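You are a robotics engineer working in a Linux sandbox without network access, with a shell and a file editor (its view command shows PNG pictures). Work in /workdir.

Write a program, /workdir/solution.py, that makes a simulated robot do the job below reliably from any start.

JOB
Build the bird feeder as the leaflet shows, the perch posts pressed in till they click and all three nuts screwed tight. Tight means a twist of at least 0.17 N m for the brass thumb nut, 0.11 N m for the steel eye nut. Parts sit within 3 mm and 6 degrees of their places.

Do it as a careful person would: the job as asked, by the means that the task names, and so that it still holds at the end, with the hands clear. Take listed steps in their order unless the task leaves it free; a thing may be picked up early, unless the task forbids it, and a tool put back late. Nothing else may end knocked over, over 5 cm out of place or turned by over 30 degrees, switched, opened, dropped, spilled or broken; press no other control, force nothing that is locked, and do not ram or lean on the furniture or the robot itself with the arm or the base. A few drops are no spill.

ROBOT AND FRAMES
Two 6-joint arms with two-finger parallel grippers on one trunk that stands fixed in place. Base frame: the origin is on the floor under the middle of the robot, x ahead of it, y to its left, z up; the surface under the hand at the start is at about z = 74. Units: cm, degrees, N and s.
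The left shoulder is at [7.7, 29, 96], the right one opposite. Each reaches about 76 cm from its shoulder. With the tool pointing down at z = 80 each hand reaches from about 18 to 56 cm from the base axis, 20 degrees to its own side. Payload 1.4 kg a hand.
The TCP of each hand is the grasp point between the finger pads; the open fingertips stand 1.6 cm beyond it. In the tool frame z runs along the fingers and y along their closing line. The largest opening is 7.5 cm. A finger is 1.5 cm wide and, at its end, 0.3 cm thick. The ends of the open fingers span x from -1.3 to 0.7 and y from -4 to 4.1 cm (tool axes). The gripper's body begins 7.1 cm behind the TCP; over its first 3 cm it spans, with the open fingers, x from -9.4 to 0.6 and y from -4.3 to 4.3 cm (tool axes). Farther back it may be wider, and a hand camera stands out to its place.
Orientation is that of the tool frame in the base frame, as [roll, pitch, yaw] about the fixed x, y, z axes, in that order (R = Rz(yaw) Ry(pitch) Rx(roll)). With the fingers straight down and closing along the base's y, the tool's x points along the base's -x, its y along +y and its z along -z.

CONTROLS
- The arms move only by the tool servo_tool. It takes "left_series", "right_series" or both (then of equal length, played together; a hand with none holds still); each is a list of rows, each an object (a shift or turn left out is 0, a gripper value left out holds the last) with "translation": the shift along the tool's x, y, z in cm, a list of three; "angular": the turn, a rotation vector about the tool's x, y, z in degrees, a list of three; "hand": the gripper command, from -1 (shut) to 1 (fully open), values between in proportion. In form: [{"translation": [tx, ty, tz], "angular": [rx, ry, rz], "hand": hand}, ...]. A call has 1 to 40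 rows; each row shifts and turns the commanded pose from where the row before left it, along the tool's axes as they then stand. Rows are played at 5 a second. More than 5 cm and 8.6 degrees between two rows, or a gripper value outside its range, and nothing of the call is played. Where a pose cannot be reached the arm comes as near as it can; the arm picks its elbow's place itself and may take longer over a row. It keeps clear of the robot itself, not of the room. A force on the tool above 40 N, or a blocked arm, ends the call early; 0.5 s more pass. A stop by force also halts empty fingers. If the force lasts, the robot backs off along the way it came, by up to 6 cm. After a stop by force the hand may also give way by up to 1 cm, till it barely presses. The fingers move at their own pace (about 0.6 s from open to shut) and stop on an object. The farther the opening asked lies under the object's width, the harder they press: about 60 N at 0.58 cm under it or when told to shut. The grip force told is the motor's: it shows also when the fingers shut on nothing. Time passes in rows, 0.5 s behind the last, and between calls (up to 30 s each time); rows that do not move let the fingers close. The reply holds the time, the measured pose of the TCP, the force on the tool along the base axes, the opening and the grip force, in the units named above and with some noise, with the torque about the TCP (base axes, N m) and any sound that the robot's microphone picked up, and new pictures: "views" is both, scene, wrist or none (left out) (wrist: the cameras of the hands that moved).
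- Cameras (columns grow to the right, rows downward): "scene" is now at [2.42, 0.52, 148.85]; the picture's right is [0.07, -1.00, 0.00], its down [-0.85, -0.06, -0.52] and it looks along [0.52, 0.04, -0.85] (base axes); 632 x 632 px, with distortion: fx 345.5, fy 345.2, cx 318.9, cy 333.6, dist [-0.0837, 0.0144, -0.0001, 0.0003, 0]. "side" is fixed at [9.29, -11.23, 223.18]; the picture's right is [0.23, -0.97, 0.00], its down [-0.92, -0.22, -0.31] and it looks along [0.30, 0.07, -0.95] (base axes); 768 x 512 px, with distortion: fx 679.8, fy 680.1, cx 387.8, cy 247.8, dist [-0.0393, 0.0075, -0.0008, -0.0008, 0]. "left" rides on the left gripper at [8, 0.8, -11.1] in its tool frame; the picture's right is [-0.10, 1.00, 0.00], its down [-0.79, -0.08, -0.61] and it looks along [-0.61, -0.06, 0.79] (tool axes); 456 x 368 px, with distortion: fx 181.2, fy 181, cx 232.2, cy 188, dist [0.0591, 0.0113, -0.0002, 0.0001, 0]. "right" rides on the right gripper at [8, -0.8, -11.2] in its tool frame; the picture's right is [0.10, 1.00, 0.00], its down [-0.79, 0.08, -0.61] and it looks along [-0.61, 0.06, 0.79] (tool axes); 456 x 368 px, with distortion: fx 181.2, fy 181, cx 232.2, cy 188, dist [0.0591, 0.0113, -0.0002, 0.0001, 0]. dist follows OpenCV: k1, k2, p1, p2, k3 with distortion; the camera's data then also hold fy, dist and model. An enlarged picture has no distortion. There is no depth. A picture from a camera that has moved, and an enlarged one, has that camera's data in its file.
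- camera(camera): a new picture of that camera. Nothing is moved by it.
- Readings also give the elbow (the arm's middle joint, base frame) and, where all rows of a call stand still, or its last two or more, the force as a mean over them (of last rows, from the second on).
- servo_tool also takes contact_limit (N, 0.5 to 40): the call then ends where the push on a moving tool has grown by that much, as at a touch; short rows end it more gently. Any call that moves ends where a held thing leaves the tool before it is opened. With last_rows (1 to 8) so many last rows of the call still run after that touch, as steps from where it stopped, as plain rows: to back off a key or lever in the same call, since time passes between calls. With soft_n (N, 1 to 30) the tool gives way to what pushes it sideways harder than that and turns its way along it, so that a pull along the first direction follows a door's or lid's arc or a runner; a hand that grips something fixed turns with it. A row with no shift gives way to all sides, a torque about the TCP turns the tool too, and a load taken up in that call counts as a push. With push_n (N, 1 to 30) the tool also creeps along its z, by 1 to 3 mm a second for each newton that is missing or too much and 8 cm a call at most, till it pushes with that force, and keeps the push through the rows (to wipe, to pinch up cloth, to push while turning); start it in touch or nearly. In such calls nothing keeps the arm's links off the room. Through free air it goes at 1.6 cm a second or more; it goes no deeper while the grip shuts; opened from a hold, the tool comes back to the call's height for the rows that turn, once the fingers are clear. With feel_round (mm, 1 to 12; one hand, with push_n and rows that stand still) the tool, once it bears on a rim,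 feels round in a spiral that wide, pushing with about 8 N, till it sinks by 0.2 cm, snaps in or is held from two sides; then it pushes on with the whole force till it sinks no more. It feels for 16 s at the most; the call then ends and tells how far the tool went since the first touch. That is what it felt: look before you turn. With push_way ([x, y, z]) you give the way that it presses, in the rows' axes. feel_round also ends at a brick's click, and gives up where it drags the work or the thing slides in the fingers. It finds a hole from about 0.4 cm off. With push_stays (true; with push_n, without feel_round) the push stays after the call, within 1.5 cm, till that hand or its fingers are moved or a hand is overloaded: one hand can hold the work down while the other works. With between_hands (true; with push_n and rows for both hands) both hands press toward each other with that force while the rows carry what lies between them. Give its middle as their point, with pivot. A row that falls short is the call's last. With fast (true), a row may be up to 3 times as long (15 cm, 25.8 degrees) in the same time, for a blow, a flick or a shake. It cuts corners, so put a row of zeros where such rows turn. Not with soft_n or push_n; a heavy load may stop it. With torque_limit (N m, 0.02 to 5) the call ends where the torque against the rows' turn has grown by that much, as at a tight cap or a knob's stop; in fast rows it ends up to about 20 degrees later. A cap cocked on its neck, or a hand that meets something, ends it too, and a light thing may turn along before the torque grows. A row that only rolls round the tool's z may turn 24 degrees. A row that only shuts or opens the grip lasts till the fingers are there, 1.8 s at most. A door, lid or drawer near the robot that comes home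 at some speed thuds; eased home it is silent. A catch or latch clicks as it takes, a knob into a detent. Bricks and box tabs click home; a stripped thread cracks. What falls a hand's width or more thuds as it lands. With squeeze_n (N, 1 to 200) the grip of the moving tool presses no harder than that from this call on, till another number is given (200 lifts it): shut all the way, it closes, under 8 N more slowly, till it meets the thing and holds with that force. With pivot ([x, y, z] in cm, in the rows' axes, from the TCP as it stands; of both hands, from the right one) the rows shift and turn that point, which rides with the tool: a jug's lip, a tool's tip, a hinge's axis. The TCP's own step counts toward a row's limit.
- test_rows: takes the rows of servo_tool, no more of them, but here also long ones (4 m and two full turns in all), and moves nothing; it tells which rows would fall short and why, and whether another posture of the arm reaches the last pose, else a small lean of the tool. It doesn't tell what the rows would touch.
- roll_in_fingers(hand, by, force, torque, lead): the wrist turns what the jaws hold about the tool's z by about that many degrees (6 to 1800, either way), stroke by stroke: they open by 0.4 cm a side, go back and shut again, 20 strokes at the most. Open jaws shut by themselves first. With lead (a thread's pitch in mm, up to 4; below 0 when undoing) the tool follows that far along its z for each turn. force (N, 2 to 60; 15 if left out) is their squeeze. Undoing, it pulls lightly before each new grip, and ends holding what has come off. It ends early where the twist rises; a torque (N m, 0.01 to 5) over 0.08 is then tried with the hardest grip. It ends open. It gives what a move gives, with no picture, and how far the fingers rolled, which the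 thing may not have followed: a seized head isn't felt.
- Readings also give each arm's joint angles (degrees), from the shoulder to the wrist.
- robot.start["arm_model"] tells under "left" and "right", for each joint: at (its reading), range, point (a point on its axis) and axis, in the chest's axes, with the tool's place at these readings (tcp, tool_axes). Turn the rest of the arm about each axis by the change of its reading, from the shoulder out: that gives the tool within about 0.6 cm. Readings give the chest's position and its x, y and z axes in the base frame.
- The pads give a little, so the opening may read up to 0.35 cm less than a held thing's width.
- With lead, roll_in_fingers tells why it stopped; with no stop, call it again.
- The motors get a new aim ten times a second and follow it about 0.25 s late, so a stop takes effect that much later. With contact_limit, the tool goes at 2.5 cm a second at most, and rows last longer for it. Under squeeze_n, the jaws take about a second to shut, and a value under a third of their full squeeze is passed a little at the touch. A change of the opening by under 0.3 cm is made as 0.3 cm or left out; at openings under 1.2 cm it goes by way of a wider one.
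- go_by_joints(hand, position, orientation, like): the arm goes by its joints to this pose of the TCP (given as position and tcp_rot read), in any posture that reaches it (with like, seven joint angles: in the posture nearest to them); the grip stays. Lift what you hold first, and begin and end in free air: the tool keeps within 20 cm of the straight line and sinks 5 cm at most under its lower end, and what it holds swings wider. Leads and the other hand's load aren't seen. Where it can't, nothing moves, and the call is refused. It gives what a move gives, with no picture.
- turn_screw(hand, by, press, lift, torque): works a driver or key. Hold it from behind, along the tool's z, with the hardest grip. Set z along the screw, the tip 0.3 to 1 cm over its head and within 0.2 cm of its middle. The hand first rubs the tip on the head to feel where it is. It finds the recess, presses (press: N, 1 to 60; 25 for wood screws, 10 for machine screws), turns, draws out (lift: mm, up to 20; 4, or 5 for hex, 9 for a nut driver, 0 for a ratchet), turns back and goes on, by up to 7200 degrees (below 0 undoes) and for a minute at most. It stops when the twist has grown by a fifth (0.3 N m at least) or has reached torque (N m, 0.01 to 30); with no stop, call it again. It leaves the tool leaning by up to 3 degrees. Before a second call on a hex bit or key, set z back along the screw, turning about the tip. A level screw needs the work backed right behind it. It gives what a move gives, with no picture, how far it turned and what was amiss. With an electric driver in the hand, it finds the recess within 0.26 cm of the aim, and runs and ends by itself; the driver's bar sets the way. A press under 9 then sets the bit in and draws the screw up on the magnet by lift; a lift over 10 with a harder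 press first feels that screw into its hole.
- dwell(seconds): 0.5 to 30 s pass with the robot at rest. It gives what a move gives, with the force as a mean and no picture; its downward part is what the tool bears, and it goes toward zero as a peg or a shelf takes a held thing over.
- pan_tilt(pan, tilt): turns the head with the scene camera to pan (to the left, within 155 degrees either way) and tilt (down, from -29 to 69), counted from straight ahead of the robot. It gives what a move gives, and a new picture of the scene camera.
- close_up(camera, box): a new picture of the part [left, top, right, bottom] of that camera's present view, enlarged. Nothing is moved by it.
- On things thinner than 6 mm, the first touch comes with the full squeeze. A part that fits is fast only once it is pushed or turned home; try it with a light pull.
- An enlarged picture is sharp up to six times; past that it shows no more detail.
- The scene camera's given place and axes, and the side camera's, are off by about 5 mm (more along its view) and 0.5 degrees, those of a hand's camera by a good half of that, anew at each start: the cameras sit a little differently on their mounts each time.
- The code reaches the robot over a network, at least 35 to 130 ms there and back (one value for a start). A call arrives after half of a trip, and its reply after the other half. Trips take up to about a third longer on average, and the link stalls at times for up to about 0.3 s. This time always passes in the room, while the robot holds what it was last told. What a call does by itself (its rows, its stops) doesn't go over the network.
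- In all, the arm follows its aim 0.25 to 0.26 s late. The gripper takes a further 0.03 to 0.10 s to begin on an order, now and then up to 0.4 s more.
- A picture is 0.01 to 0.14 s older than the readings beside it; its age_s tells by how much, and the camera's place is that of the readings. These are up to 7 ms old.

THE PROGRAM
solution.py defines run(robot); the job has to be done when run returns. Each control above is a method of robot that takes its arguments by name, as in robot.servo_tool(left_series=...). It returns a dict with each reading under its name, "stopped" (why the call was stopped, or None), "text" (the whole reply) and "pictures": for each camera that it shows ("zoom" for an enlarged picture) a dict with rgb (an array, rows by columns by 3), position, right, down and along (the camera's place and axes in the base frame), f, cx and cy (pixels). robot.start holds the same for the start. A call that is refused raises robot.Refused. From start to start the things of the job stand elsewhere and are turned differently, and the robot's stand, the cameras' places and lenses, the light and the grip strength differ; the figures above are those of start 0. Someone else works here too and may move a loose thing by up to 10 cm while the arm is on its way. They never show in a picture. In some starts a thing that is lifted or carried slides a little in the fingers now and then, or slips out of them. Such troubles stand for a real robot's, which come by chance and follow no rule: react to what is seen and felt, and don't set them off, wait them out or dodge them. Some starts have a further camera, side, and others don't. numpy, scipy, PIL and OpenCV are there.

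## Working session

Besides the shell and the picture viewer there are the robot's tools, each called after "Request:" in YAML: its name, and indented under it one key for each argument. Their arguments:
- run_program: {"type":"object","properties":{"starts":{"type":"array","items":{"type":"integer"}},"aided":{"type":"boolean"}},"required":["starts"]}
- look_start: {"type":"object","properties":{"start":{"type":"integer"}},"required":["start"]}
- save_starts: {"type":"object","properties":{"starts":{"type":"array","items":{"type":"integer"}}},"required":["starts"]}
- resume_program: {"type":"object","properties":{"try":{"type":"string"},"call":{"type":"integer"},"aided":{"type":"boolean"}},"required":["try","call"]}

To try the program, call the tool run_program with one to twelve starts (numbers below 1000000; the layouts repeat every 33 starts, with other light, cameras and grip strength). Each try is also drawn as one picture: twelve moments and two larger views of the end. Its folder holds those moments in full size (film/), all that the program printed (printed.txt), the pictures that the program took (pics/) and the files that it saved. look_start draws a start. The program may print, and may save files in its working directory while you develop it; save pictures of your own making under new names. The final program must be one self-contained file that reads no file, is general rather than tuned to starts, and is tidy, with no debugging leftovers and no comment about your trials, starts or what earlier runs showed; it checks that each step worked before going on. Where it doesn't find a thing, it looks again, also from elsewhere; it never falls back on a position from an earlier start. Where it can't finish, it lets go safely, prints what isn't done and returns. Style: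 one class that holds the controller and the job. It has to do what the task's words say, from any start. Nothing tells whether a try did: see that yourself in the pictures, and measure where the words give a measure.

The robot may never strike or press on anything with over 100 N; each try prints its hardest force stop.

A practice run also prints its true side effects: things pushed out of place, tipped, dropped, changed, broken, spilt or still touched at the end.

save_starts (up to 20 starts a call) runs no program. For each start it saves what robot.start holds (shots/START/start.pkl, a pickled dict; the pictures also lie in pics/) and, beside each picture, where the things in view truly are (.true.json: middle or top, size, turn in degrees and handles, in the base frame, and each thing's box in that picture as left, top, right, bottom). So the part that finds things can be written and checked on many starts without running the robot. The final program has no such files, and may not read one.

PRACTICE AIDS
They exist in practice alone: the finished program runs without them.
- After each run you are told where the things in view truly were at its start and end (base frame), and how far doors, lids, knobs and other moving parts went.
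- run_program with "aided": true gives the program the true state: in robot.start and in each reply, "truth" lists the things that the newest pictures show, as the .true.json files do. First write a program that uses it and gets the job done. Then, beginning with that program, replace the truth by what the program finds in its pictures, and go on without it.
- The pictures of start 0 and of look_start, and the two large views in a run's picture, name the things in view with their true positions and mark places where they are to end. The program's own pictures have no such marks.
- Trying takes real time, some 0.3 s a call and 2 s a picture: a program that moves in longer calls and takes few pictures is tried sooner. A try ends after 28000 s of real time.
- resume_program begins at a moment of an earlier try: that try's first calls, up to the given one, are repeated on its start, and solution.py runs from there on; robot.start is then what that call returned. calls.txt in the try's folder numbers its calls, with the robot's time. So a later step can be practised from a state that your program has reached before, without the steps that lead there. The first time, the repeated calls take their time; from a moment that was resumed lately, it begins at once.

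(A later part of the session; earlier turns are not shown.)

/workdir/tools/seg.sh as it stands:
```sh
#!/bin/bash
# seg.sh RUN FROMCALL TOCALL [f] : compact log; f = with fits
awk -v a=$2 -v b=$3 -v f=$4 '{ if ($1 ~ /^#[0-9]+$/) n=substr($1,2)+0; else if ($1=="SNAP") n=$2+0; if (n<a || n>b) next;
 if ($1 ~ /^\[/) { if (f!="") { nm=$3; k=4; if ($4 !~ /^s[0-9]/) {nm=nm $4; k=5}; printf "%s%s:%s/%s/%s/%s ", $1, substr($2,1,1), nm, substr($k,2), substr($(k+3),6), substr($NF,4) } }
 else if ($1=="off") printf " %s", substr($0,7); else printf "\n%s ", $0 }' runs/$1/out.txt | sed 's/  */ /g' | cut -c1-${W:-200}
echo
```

```bash
cd /workdir && W=250 tools/seg.sh 036_start16 1235 1352 | head -50; grep -E "^(134[5-9]|1350) " -A1 runs/036_start16/moves.txt | cut -c1-330
```

```text
#1236 1626s swung None 104 118 [1.4, -0.7, -0.3] [-0.02, -0.01, 0.03] 3.31 
SNAP 1237 ('fasten', ('thumb 2',)) t=1628 wall 3020 cpu 569 {'servo_tool': 1623, 'pan_tilt': 2, 'close_up': 815, 'go_by_joints': 0} 
#1237 1628s MOVE thumb 1 right table cost 3.9 w2.5 tilt 0 slant 0 to [ 30. -11. 74.] grasp at [-0.03 0.1 2. ] 
#1248 1643s before closing [-0.1 0.01 0.12 0. 0. -0. ] [0.4, 0.2, 0.7] 
#1249 1645s closed 2.38 2.46 
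#1250 1647s SETBACK stopped in row 5 (right hand): the held thing left the tool; the commanded pose is now the measured one [('install', 2871), ('carry_out', 2264), ('pick', 2183), ('lift_out', 2206), ('lift', 2111), ('insist', 2075)] 
SNAP 1250 setback t=1647 wall 3041 cpu 571 {'servo_tool': 1637, 'pan_tilt': 2, 'close_up': 818, 'go_by_joints': 2} 
#1264 1654s confirm thumb 1 [0.79] needs 0.36 colour 0.28 part 1.00 
missing [] 
#1264 1654s MOVE thumb 1 right table cost 3.8 w2.5 tilt 0 slant 0 to [ 26. -17. 74.] grasp at [0. 0.1 1.75] 
#1272 1668s before closing [-0.07 -0.06 0.12 0. -0. -0. ] [-0.4, 0.5, 3.9] 
#1273 1670s closed 2.38 2.46 
#1275 1672s in hand [ 0.13 -0.02 -0.15 -0.34 0.19 0.01] 
#1275 1672s carry thumb 1 zmax 80 
#1280 1678s put [ 0.03 0.02 0.05 -0. -0. 0. ] [-1.0, -0.6, 8.8] 
#1284 1681s MOVE thumb 1 left fit cost 3.1 w2.5 tilt 15 slant 0 to [43.49 3.66 90.15] grasp at [0.36 0.21 2.13] 
#1295 1700s before closing [ 0.03 -0.12 0.03 -0. 0.01 0. ] [-1.2, 2.2, -0.4] 
#1296 1701s closed 2.38 2.46 
#1298 1702s in hand [-0.08 0.01 0.06 0.22 -0.65 -0.09] 
#1299 1702s carry thumb 1 zmax 96 off [0.03 0.05 1.01] off [0.13 0.11 0.41]
#1317 1722s swung None 80 -80 [-0.8, 0.1, -4.1] [0.0, 0.0, 0.06] 2.38 off [-0.17 -0.24 0.34]
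#1320 1727s swung None -80 80 [-2.1, 2.4, -10.5] [-0.15, -0.05, -0.04] 2.38 off [0.17 0.03 0.59] off [ 0.05 -0.1 0.94] off [0.15 0.17 0.38]
#1329 1738s swung None 81 -79 [-5.3, 3.2, -8.2] [-0.17, -0.25, 0.06] 2.38 off [-0.19 -0.25 0.39]
#1332 1744s swung None -80 80 [-4.4, 2.6, -10.8] [-0.23, -0.12, -0.05] 2.34 off [0.25 0.07 0.59] off [-0.15 -0.08 0.99] off [0.08 0.18 0.42]
#1344 1756s swung None 81 -80 [1.3, -1.7, -4.9] [-0.06, -0.06, 0.03] 2.34 off [-0.27 -0.37 0.19]
#1347 1762s swung None -80 80 [5.0, -3.1, -7.8] [-0.06, 0.12, 0.0] 2.34 off [ 0.41 -0.02 0.54]
#1348 1762s SETBACK out of reach [('install', 2871), ('carry_out', 2267), ('deliver', 2274), ('fit_in', 2418), ('start_nut', 2533), ('insist', 2075)] 
SNAP 1348 setback t=1762 wall 3370 cpu 583 {'servo_tool': 1901, 'pan_tilt': 2, 'close_up': 870, 'go_by_joints': 3} off [ 0.33 -0.03 0.55]
#1349 1763s carry thumb 1 zmax 93 
#1350 1770s SETBACK stopped in row 27 (left hand): the force on the tool passed its limit at 51 N (the readings are from after the stop); the commanded pose is now the measured one [('recover', 2897), ('take_stock', 1497), ('park', 2085), ('go', 2061
SNAP 1350 setback t=1770 wall 3421 cpu 584 {'servo_tool': 1949, 'pan_tilt': 2, 'close_up': 870, 'go_by_joints': 6} off [-28.35 44.21 -0.76]
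#1352 1772s carry thumb 1 zmax 93 

1347 1761.5 (20.5) servo_tool {'fast': True} rows[20] l p[43.94, 3.14, 93.36] F[5.0, -3.1, -7.8] M[-0.06, 0.12, 0.0] w2.34 f34.0
1348 1762.4 (3.3) servo_tool {} rows[3] l p[43.87, 3.13, 93.38] F[2.9, -1.8, -9.3] M[-0.12, -0.1, 0.01] w2.34 f33.4
    left hand out of reach, approached as far as the arm can: row 2 (row 2: joint 4 at its end (1 is at the shoulder); short by 0.3 cm and 0.0 degrees)
1349 1763.3 (3.2) go_by_joints {'hand': 'left', 'position': [43.87, 3.13, 93.38], 'like': [32.2, 51.4, 0.0, 40.3, 86.5, 95.1, 66.9], 'orientation': [179.7, 5.399999999999995, -145.2]} rows[0] l p[44.02, 3.12, 93.15] F[2.6, -2.1, -1.0] M[0.06, 0.08, -0.01] w2.34 f33.9
1350 1769.5 (48.0) servo_tool {} rows[34] l p[19.44, 49.63, 92.39] F[1.7, -0.2, 5.9] M[-0.14, 0.11, 0.02] w2.45 f39.0
    stopped in row 27 (left hand): the force on the tool passed its limit at 51 N (the readings are from after the stop); the commanded pose is now the measured one
```

```bash
cd /workdir && wc -l src/*.py
```

```text
   192 src/00_head.py
   275 src/10_shapes.py
   161 src/15_gripper.py
   163 src/20_fit.py
   103 src/25_find.py
   104 src/27_grips.py
   328 src/30_class.py
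   237 src/35_search.py
    91 src/37_watch.py
   101 src/40_plan.py
   289 src/45_choose.py
   230 src/50_move.py
   316 src/55_fit_in.py
   234 src/60_room.py
   148 src/70_job.py
  2972 total
```

```bash
cd /workdir && cat src/55_fit_in.py src/70_job.py
```

```text
    # ------------------------------------------------------------ fitting parts in

    def mates(self, name, place):
        """For each foot of a part at its place, the fitted part that it meets there."""
        others = [n for n in self.seat if kind(n) == MATES.get(kind(name))]
        return [min(others, key=lambda n: np.linalg.norm(self.seat[n][:2, 3] - foot[:2]))
                for foot in apply(place, PLACES[kind(name)].feet) if others]

    def followed(self, name, place):
        """A place on the floor, shifted and turned as the parts that it meets sit within their play."""
        mouths = apply(place, PLACES[kind(name)].feet + PLACES[kind(name)].rises[0] * UP)
        off = np.array([apply(self.value[n] @ inv(self.seat[n]), p) - p for n, p in zip(self.mates(name, place), mouths)])
        if not len(off):
            return place
        arm = mouths - mouths.mean(0)
        yaw = np.cross(arm, off)[:, 2].sum() / ((arm ** 2).sum() + 1)
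        return shift(*np.clip(off.mean(0), -0.25, 0.25)) @ place @ turn(2, yaw / DEG)

    def over(self, name, place, height=0.0):
        """The tool pose that holds a part some way above a place on the floor."""
        return self.pose('floor') @ shift(0, 0, height) @ self.followed(name, place) @ inv(self.value[name])

    def offsets(self, name, place):
        """How far the feet of a part are from where they belong: sideways, and each one's height."""
        feet = PLACES[kind(name)].feet
        off = apply(inv(self.pose('floor')) @ self.pose(name), feet) - apply(self.followed(name, place), feet)
        self.note('offsets', off.ravel())
        return np.linalg.norm(off[:, :2], axis=1).max(), off[:, 2]

    def sight(self, camera, name, place):
        """Takes close looks at a part over its place, and at what it meets there."""
        T, feet = self.pose(name), PLACES[kind(name)].feet
        others = ['floor'] + sorted(set(self.mates(name, place))) + ['bar'] * (kind(name) == 'thumb')
        seen = [self.inspect(camera, name, others, 2.5)]
        for foot in apply(T, feet) if camera in SIDE and np.ptp(feet[:, 0]) > 13 else []:
            ray = apply(inv(self.pose(self.eye(camera))), foot)
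            if np.abs(ray[:2]).max() < 0.9 * ray[2]:
                picture = self.zoom(camera, [foot], 3.0)
                seen.append([self.refit(picture, n) for n in others + [name]][-1])
        return any(seen) or seen[0]

    def watch(self, hand, name, place):
        """Follows the floor and a part at its place; a long part is also looked at from the head."""
        self.follow('floor')
        long = np.ptp(PLACES[kind(name)].feet[:, 0]) > 13
        seen = [self.sight(camera, name, place) for camera in ['scene'] * int(long) + [hand]]
        return any(seen) or seen[-1]

    def bring_over(self, hand, place, clear):
        """Carries a part to `clear` above the height at which it first meets its place."""
        name = self.held(hand)
        rise = PLACES[kind(name)].rises[0]
        self.park(OTHER[hand])
        self.follow('floor')
        self.hover(hand, self.over(name, place), rise + np.array([4, 2.5, 1.5]))
        self.follow('floor')
        self.look_around(hand)
        self.inspect(hand, name, sorted(set(self.mates(name, place))), 4)
        self.insist(self.glide(hand, self.over(name, place, rise + clear + 0.2), 1.5))
        self.sight('scene', name, place)
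        self.sight(hand, name, place)

    def probe(self, hand, place, rise, stir, twist=0.0):
        """Lowers a part a little past the height `rise` above its place, stirring it as widely as given (cm,
        degrees).  True if it felt no rim."""
        name, depth = self.held(hand), min(rise - 0.13, 0.8)

        def sunk():
            return rise - self.offsets(name, place)[1].mean()

        level, axis = shift(0, 0, sunk()) @ self.command[hand], self.value[name]
        shares = np.linspace(0, 1, 20 if stir or twist else 4)
        phases = self.rng.uniform(0, 7) + np.arange(len(shares)) * 60 * DEG
        way = [shift(stir * r * np.cos(a), stir * r * np.sin(a), z) @ level @ axis @ turn(2, twist * r * np.sin(a)) @ inv(axis)
               for r, a, z in zip(0.25 + 0.75 * shares, phases, -0.5 * shares)]
        self.insist(self.play({hand: [shift(0, 0, 0.1) @ level] + way + [shift(0, 0, -0.6) @ level]}))
        for _ in range(3):
            if self.reply[hand + '_force'][2] > 3.5 or sunk() > depth - 0.08:
                break
            self.insist(self.slide(hand, (sunk() - depth - 0.05) * UP, 0.15))
        self.note('probed', round(sunk(), 2), self.reply[hand + '_force'], self.reply[hand + '_ft_torque'])
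        return sunk() - 0.025 * max(self.reply[hand + '_force'][2], 0) > depth - 0.18

    def lead_in(self, hand, place, rise, clear, on_rod):
        """Lowers a part into the mouth of a hole or groove, or onto a rod, `rise` above its place.  While
        it bears on the rim, it is lifted and tried again, each time a little farther aside; a part that
        already rides on a rod is turned about it instead."""
        name = self.held(hand)
        reach, phase = max(np.abs(PLACES[kind(name)].feet).max(), 4), self.rng.uniform(0, 360)
        inward = -0.06 * np.sign(place[1, 3]) * (kind(name) == 'pane')    # the groove's inner lip slopes into it
        for attempt in range(9):
            x, y, _ = turn(2, phase + 137 * attempt)[:3, 0] * 0.095 * np.sqrt(max(attempt - 1, 0))
            yaw = self.rng.normal(0, 0.028 * attempt * (attempt > 1))
            if on_rod:
                T = self.pose(name)
                yaw = heading((inv(T) @ self.pose('floor') @ place)[:2, 0]) + 10 * yaw
                self.insist(self.glide(hand, shift(0, 0, rise + clear - self.offsets(name, place)[1].mean()) @ T @ turn(2, yaw) @ inv(self.value[name])))
                felt_in = self.probe(hand, place, rise, 0, 3 * (attempt > 0))
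            else:
                aim = shift(x, y + inward, 0) @ place @ turn(2, 0.5 * yaw / reach / DEG)
                self.home_in(hand, lambda: self.over(name, aim, rise + clear), 0.13, 3)
                felt_in = self.probe(hand, place, rise, 0.3 * (attempt % 3 < 2))
            if felt_in:
                self.watch(hand, name, place)
                aside, heights = self.offsets(name, place)
                if heights.max() < rise - 0.25 and np.ptp(heights) < 0.7 and aside < 0.7:
                    return
            self.insist(self.slide(hand, (rise + clear + 0.1 - self.offsets(name, place)[1].min()) * UP, 0.45))
            self.watch(hand, name, place)
        raise Trouble(f'{name} does not go in')

    def lower(self, hand, place, height):
        """Takes a part that has been led in down to some height above its place; where it sticks, it is
        eased off and set square."""
        name, sticks = self.held(hand), 0
        for most in [1.5] + [4] * 12:
            left = self.offsets(name, place)[1].mean() - height
            if left < 0.25:
                return
            stopped = self.slide(hand, -min(left, most) * self.pose('floor')[:3, 2], 0.5, contact_limit=7)
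            self.note('lowered', stopped, self.reply[hand + '_force'])
            if self.offsets(name, place)[1].mean() - height < 0.25 + 0.2 * bool(stopped) and left < 1.5:
                return
            if stopped:
                self.insist(self.slide(hand, 0.4 * UP, 0.4))
                self.watch(hand, name, place)
                self.insist(self.nudge(hand, self.over(name, place, self.offsets(name, place)[1].mean()), 0.3))
            else:
                self.follow('floor')
                self.inspect('scene' if kind(name) == 'pane' else hand, name, ['floor'], 2.5)
            aside, heights = self.offsets(name, place)
            sticks += bool(stopped)
            if sticks > 4 or np.ptp(heights) > 1 or aside > 0.7:
                break
        raise Trouble(f'{name} jams')

    def fit_in(self, hand, target):
        """Puts the part that a hand holds into the feeder, at a pose in the room, and checks its seat."""
        name, clicks = self.held(hand), self.clicks
        place, rises = inv(self.pose('floor')) @ target, PLACES[kind(name)].rises
        seat = self.nearest_alike(name, min(self.free_places(name), key=lambda T: apart(T, place)[0]), place)
        if kind(name) in NUTS:
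            return self.start_nut(hand, seat)
        clear = 0.65 if kind(name) == 'pane' else 0.3
        self.bring_over(hand, place, clear)
        for rise, below in zip(rises, rises[1:] + [-0.3]):
            self.lead_in(hand, place, rise, clear, rise < rises[0])
            self.lower(hand, place, below + 0.4)
        self.let_go(hand, 'floor')
        self.lift(hand)
        self.check_seat(hand, name, seat)
        self.seated(name, seat, spread((0.06, 0.06, 0.04), 0.3))
        if kind(name) == 'post' and self.clicks > clicks:
            self.fast.add(name)

    def check_seat(self, hand, name, seat):
        """Makes sure that a part that was let go has sunk into its place."""
        def there():
            aside, heights = self.offsets(name, seat)
            return aside < 0.45 and heights.max() < 0.45 and tilt(inv(seat) @ self.value[name]) < 9

        seen = [self.watch(hand, name, seat)]
        self.note('left at', seen, there())
        if seen[0] and there():
            return
        self.park(hand)
        self.loosen(name, spread((0.1, 0.1, 0.2), 1.5))
        seen.append(self.sight('scene', name, seat))
        self.note('left at', seen, there())
        if there() and (True in seen or False not in seen):
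            return
        picture, left = self.zoom('scene', apply(self.pose(name), self.shape(name)['corners']), 2.5), self.value[name]
        as_left = self.fit(picture, name)['score']
        self.enter(name, self.followed(name, seat), spread(0.05, 0.3), 'floor')
        as_seated = self.fit(picture, name)
        self.note('as seated', as_left, as_seated['score'], as_seated['moved'])
        if as_seated['score'] > max(as_left - 0.04, 0.58) and as_seated['moved'] < 0.25:
            return
        self.enter(name, left, spread(0.15, 1.5), 'floor')
        if True not in seen:
            self.forget(name)
        raise Trouble(f'{name} does not sit in its place')

    # ------------------------------------------------------------ posts and nuts

    def press_post(self, name):
        """Takes a post from above and presses it down till it clicks."""
        G = (shift(0, 0, 3.1) @ turn(2, np.arange(0, 360, 15))[:, None] @ turn(1, 180 + np.arange(-30, 31, 5))).reshape(-1, 4, 4)
        move = self.best_hold(name, (G, np.full(len(G), 1.59), 3 * (1 + G[:, 2, 2])), self.obstacles([name]))
        if not move:
            raise Trouble(f'{name} is out of reach')
        hand, clicks = move['hand'], self.clicks
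        self.close_on(move)
        start = self.command[hand]
        for _ in range(16):
            stopped = self.slide(hand, -0.35 * UP, 0.18)
            self.note('press', self.reading[hand][:3, 3], self.reply[hand + '_force'], self.clicks - clicks)
            if self.clicks > clicks or stopped or self.reply[hand + '_force'][2] > 34:
                break
        self.play({hand: straight(self.command[hand], start, 0.7)})
        self.grip(hand, 3.0)
        self.lift(hand)
        if self.clicks > clicks:
            self.fast.add(name)
        elif self.setbacks < 2:
            raise Trouble(f'{name} does not click')

    def stroke(self, hand, name, place, G):
        """The widest stroke that a hand can make about a nut's place at the grasp G: gives the place turned
        to the middle of the stroke, and half its span."""
        tools = self.pose('floor') @ shift(0, 0, 0.3) @ place @ turn(2, np.arange(0, 360, 5)) @ G
        fingers, body = self.clearances(hand, tools, WRENCH[kind(name)][0], self.obstacles([name]))
        runs = run_lengths((joint_room(self.angles_for(hand, tools)) > 4) & (fingers > 0.03) & (body > 0.5))
        runs *= joint_room(self.angles_for(hand, shift(0, 0, 3.3) @ tools)) > 2    # it comes and leaves at the start
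        half = 2.5 * (runs.max() - 1)
        return place @ turn(2, 5 * runs.argmax() - half), half

    def swing(self, hand, name, place, G, angle, heights, pace, **options):
        """Takes the tool round a nut's place to an angle, and from one height to another, in rows of `pace`
        degrees.  Gives whether a twist stopped it, and how far it turned clockwise."""
        axis = self.pose('floor') @ self.followed(name, place)

        def now():
            return heading((inv(axis) @ self.pose(hand) @ inv(G))[:2, 0])

        start = now()
        count = 2 + int(abs(angle - start) / pace)
        way = [self.commanded(hand, axis @ shift(0, 0, z) @ turn(2, a) @ G)
               for a, z in zip(np.linspace(start, angle, count)[1:], np.linspace(*heights, count)[1:])]
        stopped = self.play({hand: way}, fast=pace > 5, **options)
        self.note('swung', stopped, round(start), round(now()), self.reply[hand + '_force'], self.reply[hand + '_ft_torque'], self.width[hand])
        if stopped and 'torque' not in stopped:
            raise Trouble(stopped)
        return bool(stopped), start - now()

    def start_nut(self, hand, seat):
        """Sets the nut that a hand holds on its thread and gives it a first stroke."""
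        name = self.held(hand)
        rise = PLACES[kind(name)].rises[0]
        place, half = self.stroke(hand, name, seat, inv(self.value[name]))
        if half < 45:
            raise Trouble(f'there is no room to turn {name}')
        self.bring_over(hand, place @ turn(2, half), 0.2)
        for attempt in range(7):
            aim = shift(*self.rng.normal(0, 0.025 * attempt, 2)) @ place @ turn(2, half)
            self.home_in(hand, lambda: self.over(name, aim, rise + 0.2), 0.07)
            self.sight(hand, name, place)
            self.home_in(hand, lambda: self.over(name, aim, rise + 0.15), 0.08, 2)
            self.insist(self.slide(hand, (rise - 0.5 - self.offsets(name, place)[1][0]) * UP, 0.15))
            self.watch(hand, name, place)
            if self.offsets(name, place)[0] < 0.25:
                self.swing(hand, name, place, inv(self.value[name]), -half, (rise - 0.4, rise - 0.45), 8, torque_limit=0.15)
                self.watch(hand, name, place)
                aside, (height,) = self.offsets(name, place)
                if aside < 0.25 and height < rise - 0.1:
                    break
                self.swing(hand, name, place, inv(self.value[name]), half, (height, rise + 0.2), 8)
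            self.insist(self.slide(hand, (rise + 0.3 - self.offsets(name, place)[1][0]) * UP, 0.3))
        else:
            raise Trouble(f'{name} does not find its thread')
        G = inv(self.value[name])
        seat = shift(*seat[:3, 3]) @ turn(2, heading((inv(self.pose('floor')) @ self.pose(name))[:2, 0]))
        self.seat[name] = seat
        self.enter(name, shift(0, 0, height) @ self.followed(name, seat), spread((0.04, 0.04, 0.1), (0.4, 0.4, 4)), 'floor')
        self.grip(hand, WRENCH[kind(name)][0])
        self.swing(hand, name, place, G, half, (height, height + 0.5), 22)
        self.lift(hand)

    def tighten(self, name):
        """Turns a nut down its thread with quick strokes till it bears, and then slowly till it is tight."""
        opening, pinch, twist = WRENCH[kind(name)]
        leans = {lean: shift(0, 0, pinch) @ turn(1, 180 + lean) @ shift(0.1, 0, -1) for lean in (0, 10, -10, 20, -20)}
        hand, lean, place, half = max(((h, lean, *self.stroke(h, name, self.seat[name], G)) for h in SIDE for lean, G in leans.items()),
                                      key=lambda option: option[3] - 0.8 * abs(option[1]))
        self.note('stroke', hand, lean, half)
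        if half < 55:
            raise Trouble(f'there is no room to turn {name}')
        G, bears = leans[lean], name in self.fast

        def height():
            return self.offsets(name, place)[1][0]

        def start():
            """The fingers take the eye square: by the faces of its ring, or by its rim."""
            return half - (half - heading((inv(place) @ self.value[name])[:2, 0])) % 90 * (name == 'eye')

        def tool():
            return self.pose('floor') @ self.followed(name, place) @ shift(0, 0, height()) @ turn(2, half) @ G

        self.park(OTHER[hand])
        self.hover(hand, tool(), (5, 4, 3), opening)
        self.look_around(hand)
        self.watch(hand, name, place)
        self.insist(self.glide(hand, tool(), 1.0))
        self.swing(hand, name, place, G, start(), (height(), height()), 22)
        for _ in range(int(2400 / half)):
            if self.watch(hand, name, place) is False and not self.inspect('scene', name):
                raise Trouble(f'{name} is not on its thread')
            z, stops = height() - 0.12 * (height() > 0.55), 0
            self.grip(hand, 0, 50 if bears else 15)
            if bears:
                turned, end = 0, max(start() - 60, -half)
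                while bears and stops < 3:
                    bears, more = self.swing(hand, name, place, G, end, (z, z), 3, torque_limit=twist)
                    turned, stops = turned + more, stops + bears * (1 + (more < 2.5))
            else:
                bears, turned = self.swing(hand, name, place, G, -half, (z, z - PITCH * half / 180), 22, torque_limit=0.15)
            self.value[name] = self.value[name] @ shift(0, 0, -PITCH * turned / 360) @ turn(2, -turned)
            self.loosen(name, spread((0.02, 0.02, 0.05), (0.3, 0.3, 4)))
            self.grip(hand, opening)
            self.swing(hand, name, place, G, half if stops >= 3 else start(), (height(), height()), 22)
            if stops >= 3:
                self.fast.add(name)
                return self.lift(hand)
        raise Trouble(f'{name} does not get tight')

    # ------------------------------------------------------------ the job

    def begin(self):
        """Parks the arms and finds the things from the head."""
        self.insist(self.play({h: self.joint_way(h, [PARK]) for h in SIDE}))
        self.lens['scene'] = self.call('pan_tilt', pan=0, tilt=58)['pictures']['scene']
        self.enter('scene', camera_pose(self.lens['scene']), spread((0.5, 0.5, 0.9), 0.5))
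        for _ in range(3):
            picture = self.survey()
            self.learn_table(picture)
            self.search(picture, THINGS)
            self.note('survey', picture)
            if 'floor' in self.things:
                return self.learn_extent(picture)
        raise Trouble('the floor is not to be seen')

    def learn_hands(self):
        """Lets each hand look at the table, which tells the errors of its readings."""
        for hand, s in SIDE.items():
            self.travel(hand, shift(30, 22 * s, 96) @ turn(2, -25 * s) @ turn(1, 165), 7.5)
            self.look_around(hand)
            self.learn_fingers(hand)
            self.look_around(hand)
            self.park(hand)

    def install(self, sort):
        """Takes one more part of a kind into the feeder, if need be by way of the table."""
        for name in filter(None, map(self.held, SIDE)):
            if self.destination(self.carrier(name), self.fitting_goal(name)) is None and tilt(self.pose(name)) > 45 and sort != 'post':
                self.hand_over(self.carrier(name))
            return self.deliver(name, self.fitting_goal(name))
        if not self.free_places(sort):
            return None
        if not self.loose_parts(sort):
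            self.hunt([n for n in THINGS if kind(n) == sort and n not in self.seat])
        names = sorted(self.loose_parts(sort), key=lambda n: (self.parent[n] != 'floor', self.pose(n)[0, 3] * (-1 if sort == 'pane' else 1)))
        self.bring_floor_in_reach(names[0])
        for _ in range(9):
            move = next(filter(None, map(self.plan, names[:1] if sort == 'pane' else names)), None)
            self.note('move', move)
            names = [move['name'] if move else names[0]]
            if (not move or move['cost'] > 4) and self.make_way(names[0]) and names[0] in self.things:
                continue
            if not move or names[0] not in self.things:
                break
            self.carry_out(move)
            if move['goal']['fits']:
                return None
        raise Trouble(f'{names[0]} cannot be brought to its place')

    def fasten(self, name):
        if name in self.seat:
            (self.press_post if kind(name) == 'post' else self.tighten)(name)

    def get_clear(self, hand):
        """After a setback: frees a hand from what it touches, and keeps in it only what is safely held."""
        name = self.held(hand)
        if name and self.has_slipped(hand):
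            self.forget(name)
        elif name and kind(name) in NUTS and min(self.offsets(name, T)[0] + self.offsets(name, T)[1][0] for T in self.free_places(name)) < 0.8:
            self.let_go(hand, 'floor')
        if not self.held(hand) and self.reply[hand + '_finger_force'] > 5:
            self.grip(hand, min(self.width[hand] + 1.2, 7.5))
        if np.abs(self.angles[hand] - PARK).max() > 3:
            with contextlib.suppress(Trouble):
                self.lift_out(hand)

    def recover(self, keep):
        """Puts things in order after a setback.  A part that is held is put down, unless `keep` is its kind."""
        for hand in SIDE:
            self.get_clear(hand)
        self.take_stock()
        for name in filter(None, map(self.held, SIDE)):
            if kind(name) != keep:
                self.set_aside(name)

    def persist(self, task, *arguments, tries=8):
        """Does a task; after each setback it recovers and tries again."""
        for self.setbacks in range(tries):
            try:
                if self.setbacks:
                    again = task == self.install and (self.setbacks % 2 or arguments == ('pane',))
                    self.recover(arguments[0] if again else None)
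                task(*arguments)
                self.note('snap', task.__name__, arguments)
                return
            except (Trouble, ArithmeticError, LookupError, ValueError, cv2.error) as trouble:
                self.note('setback', trouble)
                last = trouble
        raise Trouble(last)

    def attempt(self, task, *arguments):
        """Does a task that the feeder can do without; if it fails, only puts things in order."""
        try:
            self.persist(task, *arguments, tries=4)
        except Trouble as trouble:
            print('Left undone:', trouble)
            self.persist(self.recover, None)

    def assemble(self):
        """Goes through the leaflet's steps, leaving out what is done."""
        for sort in PLACES:
            if self.free_places(sort) and sort in ('post', 'end'):
                self.attempt(self.centre_floor if sort == 'post' else self.fetch_from_behind)
            for _ in range(2 * len(PLACES[sort].poses)):
                for name in [n for n in self.seat if kind(n) == sort and sort in FASTENED and n not in self.fast]:
                    self.persist(self.fasten, name)
                if self.free_places(sort):
                    self.persist(self.install, sort)
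            if sort == 'thumb' and 'eye' not in self.fast:    # the second nut may have eased the first
                self.persist(self.fasten, next(n for n in self.seat if kind(n) == sort))

    def undone(self):
        """What is still missing of the job, in words."""
        missing = [f'{len(self.free_places(sort))} x {sort} not fitted' for sort in PLACES if self.free_places(sort)]
        return missing + [f'{n} not fastened' for n in self.seat if kind(n) in FASTENED and n not in self.fast]

    def wind_up(self):
        """Sets down what is held and takes both hands away, as far as that can be done."""
        for hand in SIDE:
            with contextlib.suppress(Trouble):
                self.get_clear(hand)
                if self.held(hand):
                    self.set_aside(self.held(hand))
            with contextlib.suppress(Trouble):
                self.park(hand)

    def build(self):
        try:
            self.begin()
            self.persist(self.learn_hands)
            for _ in range(2):
                if self.undone():
                    self.assemble()
                    self.persist(self.take_stock)
        except Trouble as trouble:
            print('Stopped:', trouble)
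        self.wind_up()
        if self.home:
            with contextlib.suppress(Trouble):
                self.attempt(self.put_back)
            self.wind_up()
        print('Not done: ' + '; '.join(self.undone()) if self.undone() else 'The bird feeder is built.')


def run(robot):
    FeederBuilder(robot).build()
```

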